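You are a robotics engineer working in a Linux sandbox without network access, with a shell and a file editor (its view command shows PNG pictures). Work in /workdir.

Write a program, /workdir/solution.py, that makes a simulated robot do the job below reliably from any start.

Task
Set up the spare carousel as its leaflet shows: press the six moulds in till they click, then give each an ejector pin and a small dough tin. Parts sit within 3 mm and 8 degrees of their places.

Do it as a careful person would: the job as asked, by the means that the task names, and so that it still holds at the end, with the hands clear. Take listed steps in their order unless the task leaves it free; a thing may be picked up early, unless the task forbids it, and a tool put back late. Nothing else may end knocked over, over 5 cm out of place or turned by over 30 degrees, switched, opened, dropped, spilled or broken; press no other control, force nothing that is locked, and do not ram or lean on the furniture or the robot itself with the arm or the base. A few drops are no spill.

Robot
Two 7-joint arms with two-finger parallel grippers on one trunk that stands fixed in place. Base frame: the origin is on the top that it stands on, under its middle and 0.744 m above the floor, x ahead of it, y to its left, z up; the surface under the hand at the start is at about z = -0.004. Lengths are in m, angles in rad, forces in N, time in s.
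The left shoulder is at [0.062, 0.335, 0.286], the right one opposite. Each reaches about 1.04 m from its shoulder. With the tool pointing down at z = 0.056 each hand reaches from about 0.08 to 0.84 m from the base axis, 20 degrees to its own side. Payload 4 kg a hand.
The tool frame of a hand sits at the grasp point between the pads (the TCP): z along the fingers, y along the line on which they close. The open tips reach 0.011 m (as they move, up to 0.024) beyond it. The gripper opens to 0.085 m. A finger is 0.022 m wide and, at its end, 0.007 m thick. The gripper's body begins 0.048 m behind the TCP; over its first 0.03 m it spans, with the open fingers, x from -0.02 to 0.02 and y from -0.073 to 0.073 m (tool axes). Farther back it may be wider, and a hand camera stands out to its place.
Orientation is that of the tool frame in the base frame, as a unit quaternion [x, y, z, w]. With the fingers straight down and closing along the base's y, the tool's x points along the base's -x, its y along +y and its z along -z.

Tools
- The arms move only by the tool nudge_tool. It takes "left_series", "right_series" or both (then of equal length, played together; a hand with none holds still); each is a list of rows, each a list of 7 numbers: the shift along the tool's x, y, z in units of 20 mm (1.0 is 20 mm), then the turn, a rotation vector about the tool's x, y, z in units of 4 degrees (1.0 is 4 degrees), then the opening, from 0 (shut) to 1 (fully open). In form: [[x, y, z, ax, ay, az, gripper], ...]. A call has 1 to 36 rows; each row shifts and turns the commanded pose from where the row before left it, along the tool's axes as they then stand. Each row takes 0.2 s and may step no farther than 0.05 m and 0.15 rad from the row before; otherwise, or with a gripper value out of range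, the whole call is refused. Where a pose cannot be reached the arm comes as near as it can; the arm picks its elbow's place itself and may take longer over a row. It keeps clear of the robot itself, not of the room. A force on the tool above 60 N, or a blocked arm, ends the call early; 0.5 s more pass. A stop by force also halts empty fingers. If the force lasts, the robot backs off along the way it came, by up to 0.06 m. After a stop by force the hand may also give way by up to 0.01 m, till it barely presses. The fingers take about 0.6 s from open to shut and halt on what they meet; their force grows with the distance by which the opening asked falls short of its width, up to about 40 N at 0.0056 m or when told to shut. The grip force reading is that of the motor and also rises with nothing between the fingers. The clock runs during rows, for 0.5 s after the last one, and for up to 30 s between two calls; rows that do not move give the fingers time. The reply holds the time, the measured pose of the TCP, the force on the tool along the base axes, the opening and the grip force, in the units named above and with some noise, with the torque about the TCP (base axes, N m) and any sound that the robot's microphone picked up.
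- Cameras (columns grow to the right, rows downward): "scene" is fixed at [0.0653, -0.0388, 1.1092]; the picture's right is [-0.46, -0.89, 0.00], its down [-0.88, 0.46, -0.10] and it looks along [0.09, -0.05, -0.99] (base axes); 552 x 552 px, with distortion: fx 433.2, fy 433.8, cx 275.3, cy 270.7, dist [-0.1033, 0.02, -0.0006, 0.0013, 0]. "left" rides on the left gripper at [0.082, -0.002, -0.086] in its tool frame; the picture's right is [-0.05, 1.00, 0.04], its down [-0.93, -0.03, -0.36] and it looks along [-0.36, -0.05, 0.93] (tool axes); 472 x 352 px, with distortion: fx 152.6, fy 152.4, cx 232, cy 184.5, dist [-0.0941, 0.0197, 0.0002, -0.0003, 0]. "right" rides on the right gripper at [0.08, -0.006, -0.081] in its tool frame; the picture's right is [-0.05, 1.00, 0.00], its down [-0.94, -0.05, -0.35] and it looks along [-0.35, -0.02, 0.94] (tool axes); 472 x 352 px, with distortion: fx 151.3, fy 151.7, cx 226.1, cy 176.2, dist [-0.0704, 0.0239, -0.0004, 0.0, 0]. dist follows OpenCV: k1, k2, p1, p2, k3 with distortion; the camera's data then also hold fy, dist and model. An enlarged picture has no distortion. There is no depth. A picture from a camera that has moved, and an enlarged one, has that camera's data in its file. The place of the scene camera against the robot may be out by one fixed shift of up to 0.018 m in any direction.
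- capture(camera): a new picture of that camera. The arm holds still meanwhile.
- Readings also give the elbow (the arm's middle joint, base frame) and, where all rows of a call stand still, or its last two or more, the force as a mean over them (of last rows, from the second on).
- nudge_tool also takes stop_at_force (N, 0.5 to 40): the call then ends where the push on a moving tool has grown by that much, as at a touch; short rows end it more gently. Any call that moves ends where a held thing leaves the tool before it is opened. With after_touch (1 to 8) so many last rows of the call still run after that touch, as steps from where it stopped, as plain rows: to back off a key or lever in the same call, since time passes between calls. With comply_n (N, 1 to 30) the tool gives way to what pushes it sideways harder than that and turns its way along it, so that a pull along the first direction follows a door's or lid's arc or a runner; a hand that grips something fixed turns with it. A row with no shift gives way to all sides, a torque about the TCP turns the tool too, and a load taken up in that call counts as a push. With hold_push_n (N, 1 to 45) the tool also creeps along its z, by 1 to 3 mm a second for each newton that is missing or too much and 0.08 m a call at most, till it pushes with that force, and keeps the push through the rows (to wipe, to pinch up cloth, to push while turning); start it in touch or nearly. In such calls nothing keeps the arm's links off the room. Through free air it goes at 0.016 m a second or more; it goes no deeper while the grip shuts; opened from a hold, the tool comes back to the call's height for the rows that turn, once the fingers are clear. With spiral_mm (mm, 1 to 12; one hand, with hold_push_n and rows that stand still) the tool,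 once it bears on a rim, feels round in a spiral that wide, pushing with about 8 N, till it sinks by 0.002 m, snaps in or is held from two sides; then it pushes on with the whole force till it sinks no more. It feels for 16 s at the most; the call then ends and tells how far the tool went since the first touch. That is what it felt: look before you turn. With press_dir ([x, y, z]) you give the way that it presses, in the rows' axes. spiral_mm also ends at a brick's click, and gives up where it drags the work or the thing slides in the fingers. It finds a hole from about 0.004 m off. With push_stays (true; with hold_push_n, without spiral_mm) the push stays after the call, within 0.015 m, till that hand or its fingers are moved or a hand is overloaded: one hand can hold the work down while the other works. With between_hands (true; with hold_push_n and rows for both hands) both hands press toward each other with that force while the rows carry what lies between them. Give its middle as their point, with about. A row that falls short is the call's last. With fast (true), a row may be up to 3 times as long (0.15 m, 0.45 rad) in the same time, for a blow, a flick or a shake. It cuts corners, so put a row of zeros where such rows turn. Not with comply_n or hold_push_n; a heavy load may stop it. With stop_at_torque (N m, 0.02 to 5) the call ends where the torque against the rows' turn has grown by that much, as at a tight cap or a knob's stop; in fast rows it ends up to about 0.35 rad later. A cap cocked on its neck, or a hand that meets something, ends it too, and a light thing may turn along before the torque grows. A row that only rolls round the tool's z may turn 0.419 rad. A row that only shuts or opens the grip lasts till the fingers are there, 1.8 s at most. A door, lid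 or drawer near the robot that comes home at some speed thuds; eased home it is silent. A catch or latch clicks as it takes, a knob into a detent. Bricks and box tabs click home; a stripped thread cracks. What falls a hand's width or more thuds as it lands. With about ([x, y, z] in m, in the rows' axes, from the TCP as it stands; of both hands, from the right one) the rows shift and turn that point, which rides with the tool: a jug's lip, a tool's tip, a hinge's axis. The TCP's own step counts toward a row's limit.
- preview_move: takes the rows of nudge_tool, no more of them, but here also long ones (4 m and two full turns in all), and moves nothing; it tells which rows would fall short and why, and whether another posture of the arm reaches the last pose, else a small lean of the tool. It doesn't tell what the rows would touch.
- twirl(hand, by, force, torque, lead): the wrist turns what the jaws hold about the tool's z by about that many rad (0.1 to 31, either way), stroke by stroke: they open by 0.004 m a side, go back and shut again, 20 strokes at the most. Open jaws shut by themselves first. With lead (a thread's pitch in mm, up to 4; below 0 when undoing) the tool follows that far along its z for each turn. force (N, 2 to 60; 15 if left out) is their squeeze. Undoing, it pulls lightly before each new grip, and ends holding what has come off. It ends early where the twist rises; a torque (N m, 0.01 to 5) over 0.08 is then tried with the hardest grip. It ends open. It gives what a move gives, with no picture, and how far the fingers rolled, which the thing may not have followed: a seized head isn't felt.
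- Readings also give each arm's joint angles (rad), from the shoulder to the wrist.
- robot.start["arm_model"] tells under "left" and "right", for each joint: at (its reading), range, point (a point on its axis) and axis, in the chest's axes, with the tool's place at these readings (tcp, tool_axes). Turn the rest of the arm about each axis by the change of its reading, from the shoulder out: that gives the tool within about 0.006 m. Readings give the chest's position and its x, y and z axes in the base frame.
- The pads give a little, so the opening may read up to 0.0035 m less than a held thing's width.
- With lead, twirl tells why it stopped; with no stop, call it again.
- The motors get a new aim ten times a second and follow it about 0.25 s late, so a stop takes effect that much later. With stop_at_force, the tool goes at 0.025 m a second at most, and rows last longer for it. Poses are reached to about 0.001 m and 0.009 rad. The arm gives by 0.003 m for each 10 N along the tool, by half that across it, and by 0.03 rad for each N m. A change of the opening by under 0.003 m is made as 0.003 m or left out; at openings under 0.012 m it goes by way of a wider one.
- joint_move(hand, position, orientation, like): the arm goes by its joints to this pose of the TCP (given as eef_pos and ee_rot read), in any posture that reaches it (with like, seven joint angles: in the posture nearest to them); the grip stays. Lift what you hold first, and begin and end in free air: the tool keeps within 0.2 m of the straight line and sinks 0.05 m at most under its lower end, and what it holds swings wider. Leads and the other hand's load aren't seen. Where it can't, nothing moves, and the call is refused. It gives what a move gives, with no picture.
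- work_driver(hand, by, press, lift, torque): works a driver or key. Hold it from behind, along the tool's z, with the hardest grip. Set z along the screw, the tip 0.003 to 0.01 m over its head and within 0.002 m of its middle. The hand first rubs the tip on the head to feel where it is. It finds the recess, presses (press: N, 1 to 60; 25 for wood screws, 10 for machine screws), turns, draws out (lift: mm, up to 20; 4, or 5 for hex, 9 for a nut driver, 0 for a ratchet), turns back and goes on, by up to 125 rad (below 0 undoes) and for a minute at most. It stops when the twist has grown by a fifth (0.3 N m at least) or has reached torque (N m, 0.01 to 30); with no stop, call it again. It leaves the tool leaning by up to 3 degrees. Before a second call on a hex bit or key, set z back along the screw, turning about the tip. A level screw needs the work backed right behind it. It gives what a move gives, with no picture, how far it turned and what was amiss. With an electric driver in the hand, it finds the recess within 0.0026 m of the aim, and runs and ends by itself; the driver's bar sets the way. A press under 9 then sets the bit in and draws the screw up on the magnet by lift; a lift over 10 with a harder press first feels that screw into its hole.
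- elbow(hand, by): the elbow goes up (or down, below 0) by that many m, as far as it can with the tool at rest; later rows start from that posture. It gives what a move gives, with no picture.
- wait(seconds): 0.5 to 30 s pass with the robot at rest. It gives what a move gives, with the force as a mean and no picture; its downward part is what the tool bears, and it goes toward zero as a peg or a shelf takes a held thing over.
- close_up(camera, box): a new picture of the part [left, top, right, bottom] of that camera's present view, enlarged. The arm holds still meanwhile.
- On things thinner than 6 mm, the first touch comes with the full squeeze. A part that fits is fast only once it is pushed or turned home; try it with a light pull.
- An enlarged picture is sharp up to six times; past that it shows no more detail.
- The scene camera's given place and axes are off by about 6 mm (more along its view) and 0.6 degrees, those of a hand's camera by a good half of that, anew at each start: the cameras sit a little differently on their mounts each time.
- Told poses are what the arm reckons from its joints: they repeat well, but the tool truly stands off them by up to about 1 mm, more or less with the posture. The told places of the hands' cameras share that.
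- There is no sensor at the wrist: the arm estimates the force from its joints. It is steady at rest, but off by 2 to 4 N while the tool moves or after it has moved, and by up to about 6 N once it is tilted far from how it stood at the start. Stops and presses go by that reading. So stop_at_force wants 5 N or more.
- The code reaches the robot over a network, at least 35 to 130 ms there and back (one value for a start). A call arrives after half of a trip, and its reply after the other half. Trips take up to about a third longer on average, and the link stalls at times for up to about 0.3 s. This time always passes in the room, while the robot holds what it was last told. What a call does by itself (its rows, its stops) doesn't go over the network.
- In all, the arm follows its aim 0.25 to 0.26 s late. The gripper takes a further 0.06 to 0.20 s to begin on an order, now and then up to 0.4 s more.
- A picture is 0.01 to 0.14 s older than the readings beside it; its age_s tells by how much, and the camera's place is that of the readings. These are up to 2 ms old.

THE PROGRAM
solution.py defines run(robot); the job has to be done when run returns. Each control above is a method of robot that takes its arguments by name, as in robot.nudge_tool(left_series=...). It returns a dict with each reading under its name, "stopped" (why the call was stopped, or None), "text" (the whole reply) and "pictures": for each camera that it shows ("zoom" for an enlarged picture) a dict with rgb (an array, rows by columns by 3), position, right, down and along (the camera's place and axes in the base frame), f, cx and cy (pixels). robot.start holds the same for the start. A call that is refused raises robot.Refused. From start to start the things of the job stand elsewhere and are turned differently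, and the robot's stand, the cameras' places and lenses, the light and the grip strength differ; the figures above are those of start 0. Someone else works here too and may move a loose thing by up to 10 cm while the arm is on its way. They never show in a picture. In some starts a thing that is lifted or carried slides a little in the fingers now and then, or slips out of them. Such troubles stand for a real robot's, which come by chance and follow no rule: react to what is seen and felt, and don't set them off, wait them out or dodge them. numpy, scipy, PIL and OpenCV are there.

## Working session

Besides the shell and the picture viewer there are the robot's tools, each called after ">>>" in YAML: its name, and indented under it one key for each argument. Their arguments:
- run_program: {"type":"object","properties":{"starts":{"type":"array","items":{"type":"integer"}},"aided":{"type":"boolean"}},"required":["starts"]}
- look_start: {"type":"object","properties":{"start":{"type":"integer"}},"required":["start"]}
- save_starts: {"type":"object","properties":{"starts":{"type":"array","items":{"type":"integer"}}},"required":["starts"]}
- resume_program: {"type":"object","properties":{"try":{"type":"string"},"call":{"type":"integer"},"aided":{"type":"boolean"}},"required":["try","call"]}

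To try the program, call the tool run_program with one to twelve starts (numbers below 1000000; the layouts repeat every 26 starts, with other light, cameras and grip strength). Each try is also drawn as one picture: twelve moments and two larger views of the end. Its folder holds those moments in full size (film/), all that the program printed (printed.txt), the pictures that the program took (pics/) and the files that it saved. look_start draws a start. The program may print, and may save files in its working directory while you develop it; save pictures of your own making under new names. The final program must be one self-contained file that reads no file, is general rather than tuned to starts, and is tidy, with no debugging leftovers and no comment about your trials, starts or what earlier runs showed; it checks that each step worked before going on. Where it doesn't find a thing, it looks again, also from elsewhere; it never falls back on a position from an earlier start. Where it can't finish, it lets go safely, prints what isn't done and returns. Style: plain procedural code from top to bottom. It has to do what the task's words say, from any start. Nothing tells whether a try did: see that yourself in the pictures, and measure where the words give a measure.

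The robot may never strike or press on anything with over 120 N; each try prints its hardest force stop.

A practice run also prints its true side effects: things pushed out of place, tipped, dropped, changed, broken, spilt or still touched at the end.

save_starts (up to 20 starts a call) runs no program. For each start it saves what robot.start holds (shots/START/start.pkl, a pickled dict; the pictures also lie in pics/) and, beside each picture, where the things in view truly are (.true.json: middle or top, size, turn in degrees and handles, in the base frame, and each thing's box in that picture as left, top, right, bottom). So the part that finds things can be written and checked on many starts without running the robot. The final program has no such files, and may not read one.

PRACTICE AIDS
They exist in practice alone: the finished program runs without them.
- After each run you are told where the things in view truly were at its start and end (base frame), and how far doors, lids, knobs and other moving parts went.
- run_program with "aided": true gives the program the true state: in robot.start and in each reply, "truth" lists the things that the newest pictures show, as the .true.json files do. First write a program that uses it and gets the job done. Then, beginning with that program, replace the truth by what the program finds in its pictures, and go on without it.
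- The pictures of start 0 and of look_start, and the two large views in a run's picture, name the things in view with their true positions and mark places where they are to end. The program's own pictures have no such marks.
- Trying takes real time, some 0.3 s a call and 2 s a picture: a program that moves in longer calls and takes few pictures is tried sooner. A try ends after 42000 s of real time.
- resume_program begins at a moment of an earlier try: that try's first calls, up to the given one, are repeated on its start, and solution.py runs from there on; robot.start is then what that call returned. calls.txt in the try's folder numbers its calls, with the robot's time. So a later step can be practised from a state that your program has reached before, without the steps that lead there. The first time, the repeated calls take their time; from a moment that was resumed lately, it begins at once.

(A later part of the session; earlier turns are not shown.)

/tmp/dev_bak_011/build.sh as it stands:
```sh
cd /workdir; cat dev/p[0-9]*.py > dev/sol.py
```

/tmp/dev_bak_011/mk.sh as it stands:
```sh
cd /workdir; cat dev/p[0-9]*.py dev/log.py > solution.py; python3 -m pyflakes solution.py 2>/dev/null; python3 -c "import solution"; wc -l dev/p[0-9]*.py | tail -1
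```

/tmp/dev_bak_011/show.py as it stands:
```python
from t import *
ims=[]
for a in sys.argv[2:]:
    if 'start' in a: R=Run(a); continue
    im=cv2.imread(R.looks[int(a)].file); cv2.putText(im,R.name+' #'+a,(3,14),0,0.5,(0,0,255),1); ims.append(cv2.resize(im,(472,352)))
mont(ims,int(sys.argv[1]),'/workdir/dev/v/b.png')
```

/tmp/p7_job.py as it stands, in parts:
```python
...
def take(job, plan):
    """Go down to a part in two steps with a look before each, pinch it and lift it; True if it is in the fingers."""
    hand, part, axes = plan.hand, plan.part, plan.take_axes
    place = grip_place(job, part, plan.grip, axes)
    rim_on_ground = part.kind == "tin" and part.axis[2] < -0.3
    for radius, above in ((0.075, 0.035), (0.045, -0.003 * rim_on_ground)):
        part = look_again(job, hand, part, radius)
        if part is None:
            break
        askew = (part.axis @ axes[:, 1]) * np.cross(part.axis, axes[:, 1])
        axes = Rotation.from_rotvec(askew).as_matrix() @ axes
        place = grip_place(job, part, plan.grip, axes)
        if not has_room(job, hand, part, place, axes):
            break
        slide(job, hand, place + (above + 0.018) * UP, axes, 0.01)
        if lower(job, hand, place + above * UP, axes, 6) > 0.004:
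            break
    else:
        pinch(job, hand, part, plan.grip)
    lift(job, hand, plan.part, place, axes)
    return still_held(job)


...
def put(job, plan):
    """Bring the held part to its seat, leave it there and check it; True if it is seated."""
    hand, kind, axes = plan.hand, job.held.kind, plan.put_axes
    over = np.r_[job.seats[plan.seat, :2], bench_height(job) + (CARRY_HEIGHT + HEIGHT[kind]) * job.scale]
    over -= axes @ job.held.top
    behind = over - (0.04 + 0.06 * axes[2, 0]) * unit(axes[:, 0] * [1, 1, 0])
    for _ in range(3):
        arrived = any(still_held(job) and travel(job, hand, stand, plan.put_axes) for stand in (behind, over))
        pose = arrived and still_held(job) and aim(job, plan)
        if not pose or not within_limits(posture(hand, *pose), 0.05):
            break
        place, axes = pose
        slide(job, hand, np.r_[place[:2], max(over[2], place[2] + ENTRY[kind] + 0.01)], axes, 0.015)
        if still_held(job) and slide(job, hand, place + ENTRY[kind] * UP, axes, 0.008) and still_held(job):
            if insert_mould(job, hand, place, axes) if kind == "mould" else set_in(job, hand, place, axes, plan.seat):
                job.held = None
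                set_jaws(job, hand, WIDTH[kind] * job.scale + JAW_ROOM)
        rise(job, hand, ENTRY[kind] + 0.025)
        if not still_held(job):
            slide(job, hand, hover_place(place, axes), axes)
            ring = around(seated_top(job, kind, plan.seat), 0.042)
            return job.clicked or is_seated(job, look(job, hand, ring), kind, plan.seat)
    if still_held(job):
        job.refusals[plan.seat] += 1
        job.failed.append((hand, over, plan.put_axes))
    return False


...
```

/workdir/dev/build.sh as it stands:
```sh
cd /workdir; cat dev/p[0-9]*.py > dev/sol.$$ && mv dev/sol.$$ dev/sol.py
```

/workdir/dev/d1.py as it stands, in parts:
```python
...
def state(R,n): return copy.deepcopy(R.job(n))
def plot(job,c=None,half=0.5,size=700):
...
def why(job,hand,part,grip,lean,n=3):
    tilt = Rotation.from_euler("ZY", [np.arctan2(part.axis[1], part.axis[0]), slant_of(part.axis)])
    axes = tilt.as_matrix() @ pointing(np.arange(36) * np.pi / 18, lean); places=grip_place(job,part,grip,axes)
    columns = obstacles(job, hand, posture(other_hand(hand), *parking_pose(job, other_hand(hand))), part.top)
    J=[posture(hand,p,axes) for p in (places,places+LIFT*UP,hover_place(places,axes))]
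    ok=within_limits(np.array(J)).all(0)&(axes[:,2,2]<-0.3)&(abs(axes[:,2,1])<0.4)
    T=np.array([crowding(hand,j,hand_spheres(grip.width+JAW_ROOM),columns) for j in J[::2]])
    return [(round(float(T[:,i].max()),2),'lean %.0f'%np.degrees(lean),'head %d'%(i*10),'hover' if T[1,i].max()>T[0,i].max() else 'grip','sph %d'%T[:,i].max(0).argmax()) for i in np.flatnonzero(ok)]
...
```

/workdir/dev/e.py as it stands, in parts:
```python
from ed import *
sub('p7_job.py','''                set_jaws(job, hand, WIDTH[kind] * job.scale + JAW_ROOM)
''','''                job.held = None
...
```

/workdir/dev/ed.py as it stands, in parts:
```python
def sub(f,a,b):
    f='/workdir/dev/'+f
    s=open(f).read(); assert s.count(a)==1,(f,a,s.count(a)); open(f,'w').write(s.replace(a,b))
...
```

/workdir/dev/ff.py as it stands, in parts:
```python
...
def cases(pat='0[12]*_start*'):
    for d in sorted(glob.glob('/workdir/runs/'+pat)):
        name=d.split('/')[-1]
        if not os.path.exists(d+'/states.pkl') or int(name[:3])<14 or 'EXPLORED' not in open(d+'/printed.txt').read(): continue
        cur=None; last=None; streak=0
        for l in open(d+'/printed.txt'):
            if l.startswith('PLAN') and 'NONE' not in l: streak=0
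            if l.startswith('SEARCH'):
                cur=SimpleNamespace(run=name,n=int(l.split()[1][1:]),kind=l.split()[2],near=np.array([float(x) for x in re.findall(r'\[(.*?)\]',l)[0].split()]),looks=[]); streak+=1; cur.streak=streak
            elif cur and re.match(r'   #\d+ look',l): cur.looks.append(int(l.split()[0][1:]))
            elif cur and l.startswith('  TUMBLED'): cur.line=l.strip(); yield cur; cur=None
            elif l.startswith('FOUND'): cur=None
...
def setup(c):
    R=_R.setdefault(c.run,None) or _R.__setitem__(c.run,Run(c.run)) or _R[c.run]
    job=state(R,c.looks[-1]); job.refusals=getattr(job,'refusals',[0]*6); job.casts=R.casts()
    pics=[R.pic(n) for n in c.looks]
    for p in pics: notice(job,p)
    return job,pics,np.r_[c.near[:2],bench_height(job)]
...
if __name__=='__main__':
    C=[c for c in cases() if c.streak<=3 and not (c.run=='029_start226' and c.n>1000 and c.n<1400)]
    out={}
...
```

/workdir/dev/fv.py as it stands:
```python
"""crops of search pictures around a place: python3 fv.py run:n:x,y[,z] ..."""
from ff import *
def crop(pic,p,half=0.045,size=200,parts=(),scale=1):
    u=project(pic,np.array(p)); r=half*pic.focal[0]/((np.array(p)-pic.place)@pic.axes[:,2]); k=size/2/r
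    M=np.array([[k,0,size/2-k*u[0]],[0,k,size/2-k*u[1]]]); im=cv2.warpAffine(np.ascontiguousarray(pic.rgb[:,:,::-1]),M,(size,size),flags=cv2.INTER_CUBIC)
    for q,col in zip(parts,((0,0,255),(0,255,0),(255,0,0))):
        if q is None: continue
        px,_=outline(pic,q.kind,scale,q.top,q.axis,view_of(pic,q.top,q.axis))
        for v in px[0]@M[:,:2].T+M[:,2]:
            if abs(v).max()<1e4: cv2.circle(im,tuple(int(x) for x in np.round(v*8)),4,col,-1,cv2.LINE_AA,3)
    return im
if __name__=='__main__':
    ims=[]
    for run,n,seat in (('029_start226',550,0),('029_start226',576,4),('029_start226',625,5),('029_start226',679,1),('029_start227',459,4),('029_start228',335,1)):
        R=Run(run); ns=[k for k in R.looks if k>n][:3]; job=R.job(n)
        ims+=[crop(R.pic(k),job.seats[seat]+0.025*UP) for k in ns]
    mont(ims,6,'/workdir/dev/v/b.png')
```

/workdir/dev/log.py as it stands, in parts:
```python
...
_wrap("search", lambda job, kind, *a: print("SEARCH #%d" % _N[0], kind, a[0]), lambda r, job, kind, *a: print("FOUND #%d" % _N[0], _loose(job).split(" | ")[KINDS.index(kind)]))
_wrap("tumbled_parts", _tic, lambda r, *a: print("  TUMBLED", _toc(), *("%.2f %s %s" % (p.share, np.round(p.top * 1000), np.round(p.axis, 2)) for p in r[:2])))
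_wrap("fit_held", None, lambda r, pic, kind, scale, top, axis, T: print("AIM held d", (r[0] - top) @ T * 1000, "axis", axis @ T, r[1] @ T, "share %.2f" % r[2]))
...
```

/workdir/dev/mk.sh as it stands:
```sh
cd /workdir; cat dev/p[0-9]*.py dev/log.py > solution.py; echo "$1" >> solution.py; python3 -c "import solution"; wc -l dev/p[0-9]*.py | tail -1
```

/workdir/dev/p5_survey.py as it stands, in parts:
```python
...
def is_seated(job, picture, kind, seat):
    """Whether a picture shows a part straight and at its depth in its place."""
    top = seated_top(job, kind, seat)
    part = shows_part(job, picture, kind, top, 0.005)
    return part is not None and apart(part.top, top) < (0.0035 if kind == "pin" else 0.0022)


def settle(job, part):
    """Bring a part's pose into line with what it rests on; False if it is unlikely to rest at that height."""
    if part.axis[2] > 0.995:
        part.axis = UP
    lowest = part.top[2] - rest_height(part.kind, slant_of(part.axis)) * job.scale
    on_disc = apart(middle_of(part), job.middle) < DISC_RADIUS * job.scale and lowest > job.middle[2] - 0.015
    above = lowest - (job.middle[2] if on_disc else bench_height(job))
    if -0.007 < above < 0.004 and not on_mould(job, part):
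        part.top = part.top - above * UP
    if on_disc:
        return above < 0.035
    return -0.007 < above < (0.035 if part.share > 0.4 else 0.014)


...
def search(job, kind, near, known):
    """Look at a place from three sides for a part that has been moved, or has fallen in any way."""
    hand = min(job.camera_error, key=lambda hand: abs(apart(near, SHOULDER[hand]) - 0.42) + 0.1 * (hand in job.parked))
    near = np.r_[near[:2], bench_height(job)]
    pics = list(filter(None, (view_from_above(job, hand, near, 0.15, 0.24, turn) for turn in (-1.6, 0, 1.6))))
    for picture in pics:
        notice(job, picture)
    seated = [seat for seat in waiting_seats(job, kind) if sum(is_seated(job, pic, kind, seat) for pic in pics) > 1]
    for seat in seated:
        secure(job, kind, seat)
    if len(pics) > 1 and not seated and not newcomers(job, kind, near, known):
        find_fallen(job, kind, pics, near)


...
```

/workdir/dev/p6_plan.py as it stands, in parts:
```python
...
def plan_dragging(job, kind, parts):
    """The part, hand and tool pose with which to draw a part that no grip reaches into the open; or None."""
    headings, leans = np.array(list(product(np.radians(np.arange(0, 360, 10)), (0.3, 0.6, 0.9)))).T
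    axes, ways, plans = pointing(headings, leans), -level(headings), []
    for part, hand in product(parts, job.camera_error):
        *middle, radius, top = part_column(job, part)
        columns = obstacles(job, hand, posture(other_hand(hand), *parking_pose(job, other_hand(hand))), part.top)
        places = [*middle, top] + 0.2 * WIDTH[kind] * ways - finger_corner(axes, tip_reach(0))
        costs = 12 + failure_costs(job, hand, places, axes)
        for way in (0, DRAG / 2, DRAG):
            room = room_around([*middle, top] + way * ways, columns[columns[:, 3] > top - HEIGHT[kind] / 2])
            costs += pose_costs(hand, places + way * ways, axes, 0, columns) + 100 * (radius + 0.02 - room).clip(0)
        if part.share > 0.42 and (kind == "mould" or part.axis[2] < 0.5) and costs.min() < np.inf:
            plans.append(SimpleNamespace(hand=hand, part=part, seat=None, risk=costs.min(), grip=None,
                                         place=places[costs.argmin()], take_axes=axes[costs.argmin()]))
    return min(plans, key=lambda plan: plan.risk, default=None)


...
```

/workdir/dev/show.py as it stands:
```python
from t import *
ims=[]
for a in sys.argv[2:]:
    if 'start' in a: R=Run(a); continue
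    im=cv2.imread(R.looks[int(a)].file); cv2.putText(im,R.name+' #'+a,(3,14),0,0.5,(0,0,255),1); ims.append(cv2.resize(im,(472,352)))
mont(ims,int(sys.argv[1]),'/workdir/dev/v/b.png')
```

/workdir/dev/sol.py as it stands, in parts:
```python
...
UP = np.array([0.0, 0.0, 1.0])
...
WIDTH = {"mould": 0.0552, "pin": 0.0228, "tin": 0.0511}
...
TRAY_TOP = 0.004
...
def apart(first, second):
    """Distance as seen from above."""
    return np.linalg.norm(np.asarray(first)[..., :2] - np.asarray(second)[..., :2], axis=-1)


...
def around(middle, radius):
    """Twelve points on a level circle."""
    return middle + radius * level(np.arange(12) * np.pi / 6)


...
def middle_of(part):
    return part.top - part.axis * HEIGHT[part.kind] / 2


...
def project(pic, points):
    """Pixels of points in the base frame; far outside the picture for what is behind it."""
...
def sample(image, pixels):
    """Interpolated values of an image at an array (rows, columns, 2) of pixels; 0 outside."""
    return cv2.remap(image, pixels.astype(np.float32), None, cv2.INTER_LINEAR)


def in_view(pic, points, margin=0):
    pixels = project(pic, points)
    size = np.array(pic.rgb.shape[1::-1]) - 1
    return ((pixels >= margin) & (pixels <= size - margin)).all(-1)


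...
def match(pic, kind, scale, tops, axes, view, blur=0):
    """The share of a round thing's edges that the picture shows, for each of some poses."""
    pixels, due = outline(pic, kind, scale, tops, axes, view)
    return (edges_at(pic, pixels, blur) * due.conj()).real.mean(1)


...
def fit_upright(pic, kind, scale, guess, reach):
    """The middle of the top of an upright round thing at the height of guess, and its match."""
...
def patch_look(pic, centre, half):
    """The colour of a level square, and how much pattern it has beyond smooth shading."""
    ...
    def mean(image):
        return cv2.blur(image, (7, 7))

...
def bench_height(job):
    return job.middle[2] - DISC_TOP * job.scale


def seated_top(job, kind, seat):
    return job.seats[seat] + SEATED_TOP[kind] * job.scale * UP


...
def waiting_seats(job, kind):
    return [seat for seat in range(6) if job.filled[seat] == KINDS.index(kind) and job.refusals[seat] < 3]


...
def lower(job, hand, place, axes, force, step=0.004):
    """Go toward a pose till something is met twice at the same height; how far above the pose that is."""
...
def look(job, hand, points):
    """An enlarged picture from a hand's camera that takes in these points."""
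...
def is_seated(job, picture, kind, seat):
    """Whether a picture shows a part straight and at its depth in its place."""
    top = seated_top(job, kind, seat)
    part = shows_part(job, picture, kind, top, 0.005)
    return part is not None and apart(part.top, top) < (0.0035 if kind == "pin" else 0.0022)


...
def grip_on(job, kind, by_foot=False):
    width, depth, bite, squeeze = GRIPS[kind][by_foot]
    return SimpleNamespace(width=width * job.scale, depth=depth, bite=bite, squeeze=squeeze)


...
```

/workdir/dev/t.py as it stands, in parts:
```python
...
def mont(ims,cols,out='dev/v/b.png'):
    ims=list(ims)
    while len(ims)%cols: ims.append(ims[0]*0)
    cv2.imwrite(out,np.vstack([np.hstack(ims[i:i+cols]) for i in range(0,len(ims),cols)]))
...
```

View /workdir/dev/v/b.png

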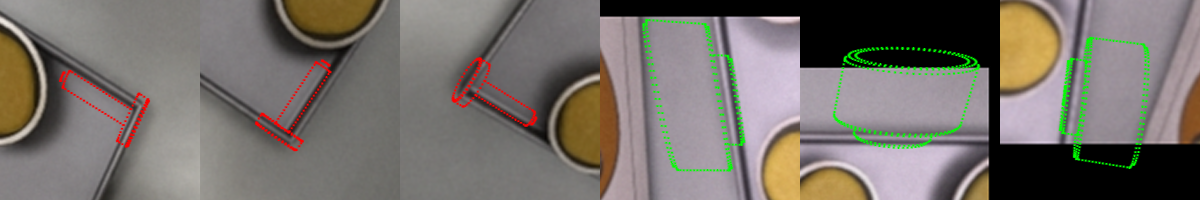

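```bash
cd /workdir/dev && pkill -f "ff.py old"; sed -i 's/job=state(R,c.looks\[-1\]); job.ref/job=state(R,c.looks[0]); job.ref/' ff.py; sh build.sh; export OMP_NUM_THREADS=1 OPENBLAS_NUM_THREADS=1; (NB=1 python3 ff.py a 0 2 > ff0.txt 2>&1 &) ; (NB=1 python3 ff.py a 1 2 > ff1.txt 2>&1 &) ; sleep 3; python3 - <<'EOF'
from f1 import *
R=Run('029_start227'); job=state(R,490); p=min(job.loose,key=lambda p:apart(p.top,(0.277,-0.705))); print(p,job.middle,job.scale,apart(p.top,job.middle),apart(middle_of(p),job.middle),list(job.camera_error))
for hand in job.camera_error:
    for foot in (0,1): print(hand,foot,sorted(sum([why(job,hand,p,grip_on(job,'pin',foot),l) for l in np.radians(np.arange(-180,180,10))],[]))[:3])
ims=[cv2.resize(cv2.imread(R.looks[n].file),(472,352)) for n in (385,387,389)]+[cv2.resize(plot(job,p.top,0.3,472)[60:412],(472,352))]
mont(ims,2,'v/b.png')
EOF
```

```text
namespace(kind='pin', top=array([ 0.277 , -0.7055,  0.0077]), axis=array([ 0.2918, -0.9171,  0.2716]), share=np.float64(0.3774880907669865)) [ 0.3833 -0.6239  0.0389] 0.990224145669638 0.13405528268838607 0.12908801690703678 ['right']
right 0 [(1.98, 'lean 40', 'head 20', 'grip', 'sph 4'), (2.01, 'lean 50', 'head 20', 'grip', 'sph 4'), (2.05, 'lean 60', 'head 20', 'grip', 'sph 4')]
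right 1 [(2.0, 'lean 40', 'head 20', 'grip', 'sph 6'), (2.04, 'lean 50', 'head 20', 'grip', 'sph 6'), (2.08, 'lean 60', 'head 20', 'grip', 'sph 6')]
```

View /workdir/dev/v/b.png

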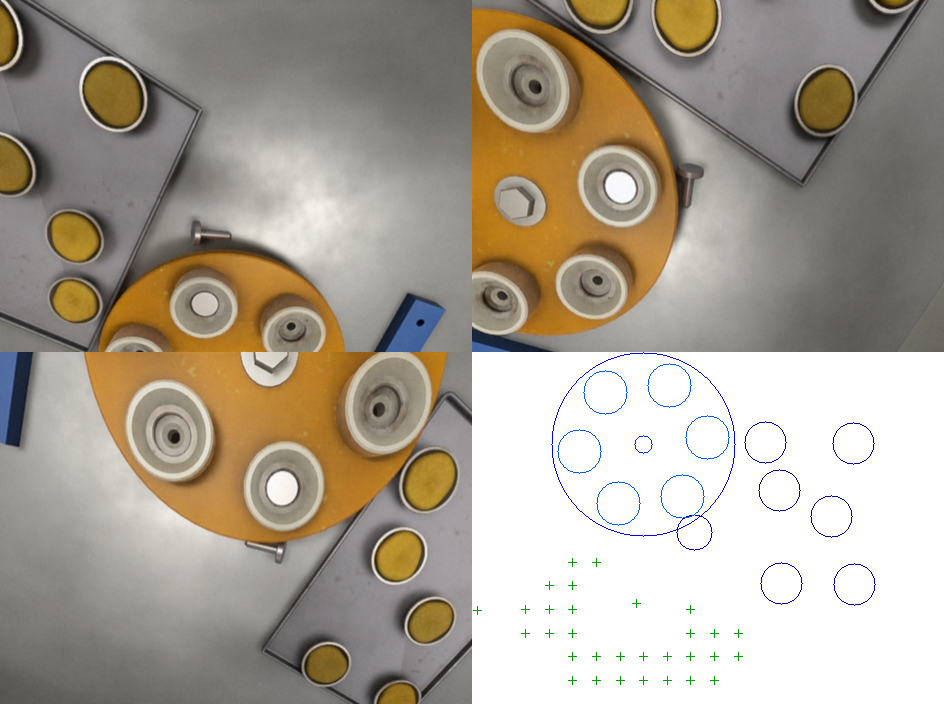

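```bash
cd /workdir/dev && cat > f4.py <<'EOF'
from f1 import *
rows={}
def feat(job,pic,kind,seat):
    top=seated_top(job,kind,seat); t,share=fit_upright(pic,kind,job.scale,top,0.005); col,pat=patch_look(pic,t,0.24*WIDTH[kind])
    ground = np.median(sample(pic.rgb, project(pic, around(t, 0.016)[None])))
    return [share,apart(t,top)*1000,pat,patch_look(pic,t,0.31*WIDTH[kind])[1],col.mean()/max(ground,1),is_seated(job,pic,kind,seat)]
for d in sorted(glob.glob('/workdir/runs/02[1569]_start*')):
    R=Run(d.split('/')[-1])
    for n,L in R.looks.items():
        if L.what in('SEATED','NOT') and L.kind!='mould' and not (R.name=='029_start226' and n>730):
            f=feat(R.job(max(k for k in R.states if k<n)),R.pic(n),L.kind,L.seat) if 0 else feat(R.job(n),R.pic(n),L.kind,L.seat)
            if L.what=='NOT': print(R.name,n,L.kind,np.round(f,3))
            else: rows.setdefault(L.kind,[]).append(f)
        if L.what=='AIM' and L.kind=='pin': rows.setdefault('empty',[]).append(feat(R.job(n),R.pic(n),'pin',L.seat))
for k,v in rows.items(): print(k,len(v)); print(np.round(np.quantile(v,[0,0.02,0.1,0.5,0.9,0.98,1],axis=0).T,3))
EOF
export OMP_NUM_THREADS=1 OPENBLAS_NUM_THREADS=1; NB=1 timeout 570 python3 f4.py; python3 ev2.py 029 225 | grep -E "tin" | cut -c1-200; grep -B1 -A3 "DROPPING" ../runs/029_start228/printed.txt | tail -1 | cut -c1-100;  grep "SEATED tin" ../runs/029_start228/printed.txt
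```

```text
021_start26 333 pin [0.262 1.556 0.009 0.009 0.889 0.   ]
021_start31 419 pin [0.255 0.1   0.005 0.021 1.111 0.   ]
021_start40 393 pin [0.246 0.361 0.012 0.064 0.76  0.   ]
021_start59 360 pin [0.296 0.316 0.004 0.004 0.818 0.   ]
025_start209 343 pin [0.162 4.364 0.011 0.034 0.993 0.   ]
025_start209 415 pin [0.224 0.354 0.005 0.005 0.877 0.   ]
026_start212 488 pin [0.235 3.124 0.009 0.012 0.921 0.   ]
026_start215 527 tin [0.408 5.01  0.033 0.138 0.819 0.   ]
029_start225 445 tin [0.489 3.213 0.026 0.066 0.925 0.   ]
029_start225 472 tin [0.467 2.991 0.026 0.089 0.89  0.   ]
029_start226 550 pin [0.253 0.1   0.086 0.101 0.705 0.   ]
029_start226 576 pin [0.265 1.638 0.052 0.079 0.925 0.   ]
029_start226 625 pin [0.235 6.158 0.218 0.228 0.591 0.   ]
029_start226 679 pin [0.159 0.381 0.104 0.16  0.735 0.   ]
029_start227 459 pin [0.227 3.953 0.011 0.012 0.868 0.   ]
029_start228 335 pin [0.185 2.608 0.121 0.101 0.977 0.   ]
029_start228 379 pin [0.145 2.952 0.124 0.129 1.066 0.   ]
029_start228 492 pin [0.186 0.636 0.066 0.092 0.846 0.   ]
029_start228 571 tin [0.476 2.594 0.023 0.052 0.866 0.   ]
empty 181
[[0.18  0.198 0.278 0.424 0.484 0.537 0.761]
 [0.25  0.35  0.515 1.17  2.016 2.994 7.177]
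 [0.008 0.013 0.096 0.166 0.198 0.215 0.254]
 [0.008 0.013 0.148 0.227 0.271 0.301 0.325]
 [0.534 0.706 0.827 0.956 1.086 1.2   1.774]
 [0.    0.    0.    0.    0.    1.    1.   ]]
pin 161
[[0.    0.353 0.458 0.6   0.663 0.686 0.711]
 [0.    0.1   0.158 0.461 0.828 1.071 7.071]
 [0.    0.002 0.004 0.008 0.019 0.034 0.044]
 [0.    0.003 0.005 0.01  0.026 0.045 0.058]
 [0.    0.924 1.077 1.47  1.786 2.039 2.085]
 [0.    1.    1.    1.    1.    1.    1.   ]]
tin 160
[[0.468 0.693 0.731 0.778 0.81  0.824 0.843]
 [0.05  0.112 0.178 0.427 0.886 1.389 1.867]
 [0.02  0.021 0.022 0.026 0.032 0.038 0.041]
 [0.044 0.047 0.052 0.064 0.128 0.153 0.163]
 [0.771 0.796 0.833 0.883 0.926 0.957 0.978]
 [1.    1.    1.    1.    1.    1.    1.   ]]
  #427 tin L 448,-201,11 s0 t-0 l-0 c0: drop NOT SEATED #445 tin [-3.    1.15  0.  ] 0.49 PF S#445 COUNTED #452 tin 0
  #452 tin L 286,-323,11 s1 t-0 l-0 c0: drop NOT SEATED #472 tin [-1.85  2.35  0.  ] 0.47 PF S#472 COUNTED #479 tin 1
  #479 tin L 278,-238,11 s3 t-0 l-0 c0: gone TF S#483 (0.45 264,-251,31 z-0.98)
  #490 tin R 262,-256,30 z-0.97 sN t-37 l130 c1: TF S#504 (0.48 261,-250,31 z-0.96)
  #511 tin L 261,-249,30 z-0.96 sN t54 l-110 c0: TF S#526 (0.44 264,-256,30 z-0.97)
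  #535 tin R 264,-256,30 z-0.97 sN t-36 l130 c0: rest 171,168 t60 z0.25 S#555 (0.35 245,102,0 z-0.20)
  #584 tin R 471,-283,11 s3 t-0 l-0 c0: Not done: 1 of the six seats lack their mould. Not done: 1 of the six seats lack their pin. Not done: 1 of the six seats lack their tin. END #605
   #673 1426 r {'seconds': 1.0} -> [0.3453 0.0381 0.1291] F[-1.0, -0.6, -1.0] op 64.0/0 q3 -0.01 
SEATED tin [ 1.05 -0.05  0.  ] 0.74
SEATED tin [ 0.6 -0.2  0. ] 0.75
SEATED tin [-0.1   0.35  0.  ] 0.79
SEATED tin [0.3 0.2 0. ] 0.47
```

```bash
cd /workdir/dev && awk '/^PLAN #1416/,/^PLAN #1436/' ../runs/029_start226/printed.txt | cut -c1-170 | sed 's/q3.*\[/[/' ; grep EXPLORED ../runs/029_start226/printed.txt | cut -c1-70; NB=1 python3 show.py 3 029_start226 1416 1420 1423 2>&1 | tail -1
```

```text
PLAN #1416 tin [1, 1, 3, 3, 2, 1] right [ 0.2761 -0.3945 -0.0087] [-0.02 -0.01 -1.  ] seat None tilt -39 lean 140 cost 3.89 0.7s
   #1417 3768 r nudge n2 d[0. 0. 0.] g58.9  -> [ 0.3263 -0.3762  0.24  ] F[-1.5, -2.8, -1.2] op 59.2/0 q3 0.04 
   #1418 3772 r jm [ 0.2774 -0.4146  0.1569] q [-0.7   0.26  0.02  2.22 -0.32  0.97  0.71] -> [ 0.2774 -0.4147  0.1567] F[-0.5, -3.1, -1.5] op 59.2/0 q3 0.04 
   #1419 3776 r jm [ 0.2467 -0.4455  0.1067] q [-1.27  0.52  0.    2.34 -0.64  0.88 -0.29] -> [ 0.2463 -0.4456  0.1071] F[-0.5, -3.2, -0.1] op 59.2/0 q3 0.03 
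   #1420 look
  AGAIN d [3.4584 5.6347 0.    ] [-0.03 -0.03 -1.  ] 0.51
   #1421 3779 r nudge n8 d[-22.    0.7  68.3] g58.9  -> [ 0.277  -0.3929  0.0676] F[-2.9, -4.4, -0.1] op 59.2/0 q3 -0.11 
   #1422 3780 r nudge n5 d[12.  -0.5 13.4] g58.9 {'stop_at_force': 6} -> [ 0.2765 -0.3943  0.0499] F[-2.9, -3.4, 1.0] op 59.2/0 q3 -0.13 
   #1423 look
  AGAIN d [2.3384 1.6409 0.    ] [ 0.04  0.02 -1.  ] 0.40
   #1424 3782 r nudge n3 d[10.6 -0.5 17.6] g58.9  -> [ 0.2784 -0.3917  0.0291] F[-2.2, -5.7, -0.9] op 59.2/0 q3 -0.23 
   #1425 3784 r nudge n5 d[11.3  0.2 13.4] g58.9 {'stop_at_force': 6} -> [ 0.2787 -0.3932  0.0177] F[-1.5, -4.2, 2.3] op 59.2/0 ['stopped in row 5 (..force']
   #1426 3785 r nudge n2 d[3.3 1.  5.2] g58.9 {'stop_at_force': 6} -> [ 0.2784 -0.3927  0.0177] F[-4.5, -5.1, 2.9] op 59.2/0 ['stopped in row 2 (..force']
   #1427 3787 r nudge n6 d[-54.6  -1.5 -67.4] g58.9  -> [ 0.2782 -0.3918  0.1051] F[-2.9, -2.6, -1.3] op 59.2/0 q3 -0.10 
TAKE FAILED #1427 mould  | pin  | tin 201,-402(0.58) 218,-308(0.65) 281,-387(0.40 ax[ 0.04  0.02 -1.  ])
PLAN #1427 tin [1, 1, 3, 3, 2, 1] right [ 0.2819 -0.3873 -0.0087] [ 0.04  0.02 -1.  ] seat None tilt -38 lean 140 cost 2.58 1.6s
   #1428 3791 r jm [ 0.3384 -0.3991  0.1065] q [-0.22  0.74  0.    1.74  0.02  1.33  0.07] -> [ 0.3384 -0.399   0.1066] F[-1.3, -1.9, 0.1] op 59.2/0 q3 -0.02 
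   #1429 look
  AGAIN d [-9.6128 -6.679   0.    ] [-0.01 -0.   -1.  ] 0.57
   #1430 3794 r nudge n8 d[-24.6   5.5  67.4] g58.9  -> [ 0.2772 -0.3949  0.0685] F[-1.0, -2.4, -2.0] op 59.2/0 q3 0.00 
   #1431 3796 r nudge n5 d[11.3 -0.4 14. ] g58.9 {'stop_at_force': 6} -> [ 0.2776 -0.3944  0.0507] F[-2.3, -1.4, -2.1] op 59.2/0 q3 0.00 
   #1432 look
  AGAIN d [-4.3433 -0.8316  0.    ] [-0.02 -0.01 -1.  ] 0.37
   #1433 3798 r nudge n3 d[ 9.4  1.3 18.7] g58.9  -> [ 0.2737 -0.3953  0.0302] F[-1.7, -1.7, -1.7] op 59.2/0 q3 0.01 
   #1434 3800 r nudge n5 d[10.8 -0.2 14.4] g58.9 {'stop_at_force': 6} -> [ 0.2739 -0.3957  0.0175] F[0.2, -2.3, 0.0] op 59.2/1 ['stopped in row 5 (..force']
   #1435 3801 r nudge n2 d[ 2.8 -0.4  4.6] g58.9 {'stop_at_force': 6} -> [ 0.274  -0.3953  0.0176] F[-1.8, -1.8, -0.2] op 59.2/0 ['stopped in row 2 (..force']
   #1436 3803 r nudge n6 d[-54.2   1.3 -68.6] g58.9  -> [ 0.2739 -0.3953  0.1054] F[-1.1, 0.1, -3.1] op 59.2/0 q3 0.01 
TAKE FAILED #1436 mould  | pin  | tin 201,-402(0.58) 218,-308(0.65) 267,-394(0.37 ax[-0.02 -0.01 -1.  ])
PLAN #1436 tin [1, 1, 3, 3, 2, 1] right [ 0.268  -0.3948 -0.0087] [-0.02 -0.01 -1.  ] seat None tilt -31 lean 150 cost 1.00 0.9s
EXPLORED True [ 0.3241 -0.2053  0.0344] scale 0.9772 {'right': array([
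```

```bash
cd /workdir/dev && python3 - <<'EOF'
from ed import *
sub('p5_survey.py','''    above = lowest - (job.middle[2] if on_disc else bench_height(job))
''','''    on_tray = part.kind == "tin" and lowest > bench_height(job) + TRAY_TOP / 2
    above = lowest - (job.middle[2] if on_disc else bench_height(job) + TRAY_TOP * on_tray)
''')
sub('p7_job.py','''        if lower(job, hand, place + above * UP, axes, 6) > 0.004:''','''        if lower(job, hand, place + above * UP, axes, 6) > 0.004 - min(above, 0):''')
sub('p6_plan.py','''part.share > 0.42 and (kind''','''part.share > (0.33 if kind == "pin" else 0.42) and (kind''')
sub('p5_survey.py','''    return part is not None and apart(part.top, top) < (0.0035 if kind == "pin" else 0.0022)''',
'''    straight = part is not None and (kind != "tin" or part.share > 0.55)
    return straight and apart(part.top, top) < (0.0035 if kind == "pin" else 0.0022)


def check_seat(job, hand, kind, seat):
    return is_seated(job, look(job, hand, around(seated_top(job, kind, seat), 0.042)), kind, seat)''')
sub('p7_job.py','''            ring = around(seated_top(job, kind, plan.seat), 0.042)
            return job.clicked or is_seated(job, look(job, hand, ring), kind, plan.seat)''','''            return job.clicked or check_seat(job, hand, kind, plan.seat)''')
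sub('p5_survey.py','''    seated = [seat for seat in waiting_seats(job, kind) if sum(is_seated(job, pic, kind, seat) for pic in pics) > 1]
''','''    seated = [seat for seat in waiting_seats(job, kind)
              if sum(is_seated(job, pic, kind, seat) for pic in pics) > 1 and check_seat(job, hand, kind, seat)]
''')
EOF
cat > f5.py <<'EOF'
from f1 import *
rows={}
def feat(job,pic,kind,seat):
    top=seated_top(job,kind,seat); t,share=fit_upright(pic,kind,job.scale,top,0.005); col,pat=patch_look(pic,t,0.24*WIDTH[kind])
    return [share,apart(t,top)*1000,pat,is_seated(job,pic,kind,seat)]
for d in sorted(glob.glob('/workdir/runs/02[0156]_start*')):
    R=Run(d.split('/')[-1]); cur=False; k=0
    for l in R.log:
        if l.startswith('SEARCH'): cur=True; k+=1
        if l.startswith('FOUND'): cur=False
        if cur and k<9 and re.match(r'   #\d+ look',l):
            n=int(l.split()[0][1:]); job=R.job(n); pic=R.pic(n)
            for s in range(6):
                if job.filled[s] and in_view(pic,around(seated_top(job,'mould',s),0.028)).all():
                    kind=['','pin','pin','tin'][job.filled[s]]; rows.setdefault(job.filled[s],[]).append(feat(job,pic,kind,s))
for k,v in rows.items(): print(k,len(v),np.mean(v,0)[-1]); print(np.round(np.quantile(v,[0,0.02,0.1,0.5,0.9,0.98,1],axis=0).T[:3],3))
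EOF
export OMP_NUM_THREADS=1 OPENBLAS_NUM_THREADS=1; timeout 570 python3 f5.py; cat ff0.txt ff1.txt | wc -l
```

```text
1 63 0.3333333333333333
[[0.263 0.311 0.337 0.447 0.731 0.808 0.846]
 [0.147 0.224 0.398 1.285 2.679 3.774 5.225]
 [0.001 0.002 0.004 0.141 0.181 0.196 0.203]]
3 22 1.0
[[0.576 0.582 0.616 0.717 0.762 0.772 0.777]
 [0.232 0.27  0.354 0.631 1.194 1.421 1.564]
 [0.022 0.023 0.024 0.027 0.032 0.033 0.033]]
2 69 0.9130434782608695
[[0.212 0.217 0.511 0.647 0.778 0.798 0.819]
 [0.179 0.251 0.403 0.887 1.842 5.58  6.331]
 [0.001 0.001 0.002 0.004 0.007 0.02  0.022]]
28
```

```bash
cd /workdir && sed -i 's/for p in r\[:2\])))/for p in sorted(r, key=lambda p: -p.share)[:2])))/' dev/log.py && sh dev/mk.sh 'SHORT=True; STOP_AFTER="pin"; ASKEW={"mould":0,"pin":0.55,"tin":0}'
```

```text
 1646 total
```

>>> run_program:
  starts: [226,228,230]

```text
start 226: the program ran to its end; ended at 1731 s after 716 calls; force stops 0; side effects: none; picture: runs/031_start226/film.png
truly, at the start (base frame, m): steel ejector pin middle [0.108, -0.003, 0.009], turned -154.0 degrees; small dough tin middle [0.201, -0.404, 0.003], turned 118.0 degrees; steel ejector pin middle [0.175, -0.186, 0.009], turned -7.0 degrees; small dough tin middle [0.245, -0.482, 0.003], turned 44.0 degrees; steel ejector pin middle [0.576, -0.012, 0.009], turned 150.0 degrees; small dough tin middle [0.325, -0.368, 0.003], turned -66.0 degrees; steel ejector pin middle [0.142, -0.139, 0.009], turned 135.0 degrees; small dough tin middle [0.308, -0.45, 0.003], turned 127.0 degrees; steel ejector pin middle [0.456, -0.164, 0.009], turned -175.0 degrees; small dough tin middle [0.407, -0.366, 0.003], turned -15.0 degrees; steel ejector pin middle [0.521, 0.152, 0.009],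 turned -12.0 degrees; small dough tin middle [0.422, -0.446, 0.003], turned -126.0 degrees; small nylon mould middle [0.229, 0.054, 0.007], turned -71.0 degrees; small nylon mould middle [0.161, 0.189, 0.007], turned 6.0 degrees; small nylon mould middle [0.322, 0.028, 0.007], turned -113.0 degrees; small nylon mould middle [0.352, 0.134, 0.007], turned 163.0 degrees
truly, at the end (base frame, m): steel ejector pin middle [0.317, -0.286, 0.032], turned -178.0 degrees; small dough tin middle [0.201, -0.404, 0.003], turned 118.0 degrees; steel ejector pin middle [0.39, -0.253, 0.032], turned 119.0 degrees; small dough tin middle [0.245, -0.482, 0.003], turned 44.0 degrees; steel ejector pin middle [0.251, -0.24, 0.032], turned 122.0 degrees; small dough tin middle [0.325, -0.368, 0.003], turned -66.0 degrees; steel ejector pin middle [0.258, -0.16, 0.032], turned 167.0 degrees; small dough tin middle [0.308, -0.45, 0.003], turned 127.0 degrees; steel ejector pin middle [0.331, -0.126, 0.032], turned -37.0 degrees; small dough tin middle [0.407, -0.366, 0.003], turned -15.0 degrees; steel ejector pin middle [0.397, -0.172, 0.032], turned -88.0 degrees; small dough tin middle [0.422, -0.446, 0.003], turned -126.0 degrees; small nylon mould middle [0.39, -0.252, 0.043], turned -73.0 degrees; small nylon mould middle [0.397, -0.172, 0.043], turned 40.0 degrees; small nylon mould middle [0.331, -0.126, 0.043], turned -122.0 degrees; small nylon mould middle [0.258, -0.16, 0.043], turned -100.0 degrees
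1.5, -2.2] op 84.7/0 q3 0.09 
   #711 look
   #712 1692 r jm [ 0.3354 -0.2277  0.24  ] q [0.36 0.05 0.   2.04 0.   1.05 1.69] -> [ 0.3349 -0.2273  0.2398] F[-0.2, 0.0, -2.3] op 84.7/0 q3 0.08 
   #713 look
  TUMBLED 39.7s 0.27 [359. -58.   0.] [-0.09 -0.95 -0.31] 0.27 [359. -58.  -0.] [-0.09 -0.95 -0.31]
FOUND #713 pin 
PLAN #713 pin [2, 2, 2, 2, 2, 2] NONE mould  | pin  | tin 422,-444(0.61) 309,-450(0.64) 245,-482(0.68) 201,-404(0.67) 406,-365(0.61) 324,-367(0.63) 0.0s
   #714 1724 r jm [ 0.3353 -0.2293  0.2903] q [ 0.35 -0.01 -0.    1.93 -0.    1.22  1.69] -> [ 0.3354 -0.2293  0.2906] F[0.0, -1.1, -2.5] op 84.7/0 q3 0.08 
   #715 1727 r jm [ 0.3126 -0.4904  0.3296] q [-0.57 -0.02  0.    1.81 -0.    1.35  0.84] -> [ 0.3127 -0.4908  0.3297] F[0.7, -1.5, -0.1] op 84.7/0 q3 0.17 
   #716 1730 r jm [ 0.0863 -0.6289  0.37  ] q [-1.48 -0.03 -0.    1.69 -0.    1.48 -0.  ] -> [ 0.0865 -0.6286  0.3699] F[1.2, 0.1, -0.7] op 84.7/0 q3 0.07 
Not done: 6 of the six seats lack their tin.
END #716
=========================================================================================================================================================================================================================================================================================================================================================================================================================================================================================================================================================================================================================================================================================================================================================================================================================================================================================================================================================================================================================================================================================================================================================================================================================================================================================================================================================================================================================================================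===================================================================================================

start 228: the program ran to its end; ended at 1236 s after 557 calls; force stops 0; side effects: none; picture: runs/031_start228/film.png
truly, at the start (base frame, m): steel ejector pin middle [0.091, -0.058, 0.016], turned 122.0 degrees; small dough tin middle [0.24, -0.266, 0.008], turned 48.0 degrees; steel ejector pin middle [0.129, 0.162, 0.016], turned -173.0 degrees; small dough tin middle [0.249, -0.369, 0.008], turned -159.0 degrees; steel ejector pin middle [0.172, -0.11, 0.016], turned -21.0 degrees; small dough tin middle [0.334, -0.282, 0.008], turned -146.0 degrees; steel ejector pin middle [0.581, 0.233, 0.016], turned -173.0 degrees; small dough tin middle [0.317, -0.353, 0.008], turned 6.0 degrees; steel ejector pin middle [0.224, 0.082, 0.016], turned -19.0 degrees; small dough tin middle [0.401, -0.268, 0.008], turned 53.0 degrees; steel ejector pin middle [0.082, 0.146, 0.016], turned 74.0 degrees; small dough tin middle [0.427, -0.333, 0.008], turned 31.0 degrees; small nylon mould middle [0.138, 0.077, 0.014], turned -57.0 degrees; small nylon mould middle [0.299, 0.31, 0.014], turned 179.0 degrees; small nylon mould middle [0.34, 0.191, 0.014], turned -143.0 degrees; small nylon mould middle [0.374, 0.293, 0.014], turned -109.0 degrees
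truly, at the end (base frame, m): steel ejector pin middle [0.312, -0.143, 0.041], turned 179.0 degrees; small dough tin middle [0.24, -0.266, 0.008], turned 48.0 degrees; steel ejector pin middle [0.414, -0.023, 0.041], turned -168.0 degrees; small dough tin middle [0.249, -0.369, 0.008], turned -159.0 degrees; steel ejector pin middle [0.225, 0.278, 0.004], turned 41.0 degrees; small dough tin middle [0.334, -0.282, 0.008], turned -146.0 degrees; steel ejector pin middle [0.242, -0.084, 0.041], turned -9.0 degrees; small dough tin middle [0.317, -0.353, 0.008], turned 6.0 degrees; steel ejector pin middle [0.397, -0.113, 0.041], turned -77.0 degrees; small dough tin middle [0.401, -0.268, 0.008], turned 53.0 degrees; steel ejector pin middle [0.344, 0.036, 0.041], turned 45.0 degrees; small dough tin middle [0.427, -0.333, 0.008], turned 31.0 degrees; small nylon mould middle [0.344, 0.036, 0.054], turned -76.0 degrees; small nylon mould middle [0.242, -0.084, 0.054], turned 170.0 degrees; small nylon mould middle [0.413, -0.023, 0.054], turned -162.0 degrees; small nylon mould middle [0.311, -0.143, 0.054], turned -99.0 degrees
0.0702  0.24  ] q [0.74 0.26 0.   1.79 0.   1.1  1.66] -> [ 0.3463 -0.0701  0.2397] F[-1.0, 0.7, -0.4] op 84.7/0 q3 -0.04 
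   #554 look
  TUMBLED 38.6s 0.22 [ 317. -235.   -1.] [ 0.07 -0.85  0.52] 0.21 [ 340. -233.   -1.] [ 0.07 -0.85  0.53]
FOUND #554 pin 
PLAN #554 pin [2, 2, 1, 2, 2, 2] NONE mould  | pin  | tin 426,-333(0.79) 249,-369(0.65) 317,-351(0.53) 401,-266(0.63) 334,-281(0.65) 240,-264(0.77) 0.0s
STAGE FAILED pin
   #555 1231 r jm [ 0.4237 -0.332   0.2853] q [-0.02  0.16 -0.02  1.76  0.01  1.22  1.11] -> [ 0.4237 -0.3327  0.2858] F[-0.9, 2.3, -1.4] op 84.7/0 q3 -0.01 
   #556 1234 r jm [ 0.3061 -0.5567  0.329 ] q [-0.75  0.06 -0.01  1.72  0.    1.35  0.55] -> [ 0.3058 -0.5569  0.3293] F[-0.6, -0.1, -0.9] op 84.7/0 q3 0.07 
   #557 1236 r jm [ 0.0863 -0.6289  0.37  ] q [-1.48 -0.03 -0.    1.69 -0.    1.48 -0.  ] -> [ 0.0863 -0.6285  0.3698] F[0.7, 1.5, -1.2] op 84.7/0 q3 0.13 
Not done: 1 of the six seats lack their pin.
Not done: 6 of the six seats lack their tin.
END #557
============================================================================================================================================================================================================================================================================================================================================================================================================================================================================================================================================================================================================================================================================================================================================================================================================================================================================================================================================================================================================================================================================================================================================================================================================================================================================================================================================================================================================================================================================================================================================================

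start 230: the program ran to its end; ended at 1730 s after 710 calls; force stops 0; side effects: none; picture: runs/031_start230/film.png
truly, at the start (base frame, m): steel ejector pin middle [0.162, -0.229, 0.013], turned -52.0 degrees; small dough tin middle [0.262, -0.385, 0.006], turned 6.0 degrees; steel ejector pin middle [0.242, -0.053, 0.013], turned -66.0 degrees; small dough tin middle [0.273, -0.475, 0.006], turned 20.0 degrees; steel ejector pin middle [0.32, 0.245, 0.013], turned 143.0 degrees; small dough tin middle [0.336, -0.372, 0.006], turned -149.0 degrees; steel ejector pin middle [0.149, 0.033, 0.013], turned -120.0 degrees; small dough tin middle [0.346, -0.467, 0.006], turned 156.0 degrees; steel ejector pin middle [0.407, 0.14, 0.013], turned 126.0 degrees; small dough tin middle [0.438, -0.341, 0.006], turned 61.0 degrees; steel ejector pin middle [0.434, 0.241, 0.013], turned -83.0 degrees; small dough tin middle [0.425, -0.438, 0.006], turned 178.0 degrees; small nylon mould middle [0.227, 0.159, 0.011], turned 124.0 degrees; small nylon mould middle [0.108, 0.127, 0.011], turned -95.0 degrees; small nylon mould middle [0.348, 0.108, 0.011], turned 4.0 degrees; small nylon mould middle [0.167, -0.108, 0.011], turned 88.0 degrees
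truly, at the end (base frame, m): steel ejector pin middle [0.473, 0.014, 0.01], turned 136.0 degrees; small dough tin middle [0.262, -0.385, 0.006], turned 6.0 degrees; steel ejector pin middle [0.381, -0.232, 0.039], turned -86.0 degrees; small dough tin middle [0.273, -0.475, 0.006], turned 20.0 degrees; steel ejector pin middle [0.459, 0.124, 0.001], turned 2.0 degrees; small dough tin middle [0.336, -0.372, 0.006], turned -149.0 degrees; steel ejector pin middle [0.298, -0.196, 0.039], turned 180.0 degrees; small dough tin middle [0.346, -0.467, 0.006], turned 156.0 degrees; steel ejector pin middle [0.288, -0.105, 0.039], turned 7.0 degrees; small dough tin middle [0.438, -0.341, 0.006], turned 61.0 degrees; steel ejector pin middle [0.444, -0.087, 0.039], turned -88.0 degrees; small dough tin middle [0.425, -0.438, 0.006], turned 178.0 degrees; small nylon mould middle [0.298, -0.196, 0.052], turned 83.0 degrees; small nylon mould middle [0.455, -0.177, 0.052], turned -144.0 degrees; small nylon mould middle [0.36, -0.051, 0.052], turned -15.0 degrees; small nylon mould middle [0.287, -0.106, 0.052], turned 68.0 degrees
5 -0.1545  0.24  ] q [ 0.55  0.15  0.    1.93 -0.    1.06 -0.  ] -> [ 0.3496 -0.1543  0.2399] F[0.0, 1.0, 2.0] op 85.3/0 q3 -0.02 
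   #706 look
   #707 1694 r jm [ 0.3844 -0.1625  0.24  ] q [0.48 0.21 0.   1.85 0.   1.08 1.67] -> [ 0.3845 -0.1621  0.2399] F[0.9, 1.1, 1.7] op 85.3/0 q3 -0.03 
   #708 look
  TUMBLED 32.9s 0.31 [481.  23.  25.] [0.4  0.43 0.81] 0.25 [ 554. -156.   -9.] [0.91 0.07 0.41]
FOUND #708 pin 
PLAN #708 pin [2, 1, 2, 2, 2, 1] NONE mould  | pin  | tin 424,-437(0.74) 273,-475(0.69) 345,-465(0.64) 335,-370(0.67) 262,-383(0.72) 437,-339(0.64) 0.0s
STAGE FAILED pin
   #709 1727 r jm [ 0.3567 -0.4942  0.3062] q [-0.52  0.09 -0.01  1.77  0.    1.28  0.83] -> [ 0.357  -0.494   0.3066] F[-0.4, 1.2, 1.3] op 85.3/0 q3 0.01 
   #710 1730 r jm [ 0.0863 -0.6289  0.37  ] q [-1.48 -0.03 -0.    1.69 -0.    1.48 -0.  ] -> [ 0.0858 -0.6289  0.3699] F[0.6, 0.9, 0.3] op 85.3/0 q3 0.13 
Not done: 2 of the six seats lack their pin.
Not done: 6 of the six seats lack their tin.
END #710
============================================================================================================================================================================================================================================================================================================================================================================================================================================================================================================================================================================================================================================================================================================================================================================================================================================================================================================================================================================================================================================================================================================================================================================================================================================================================================================================================================================================================================================================================================================================================================
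```

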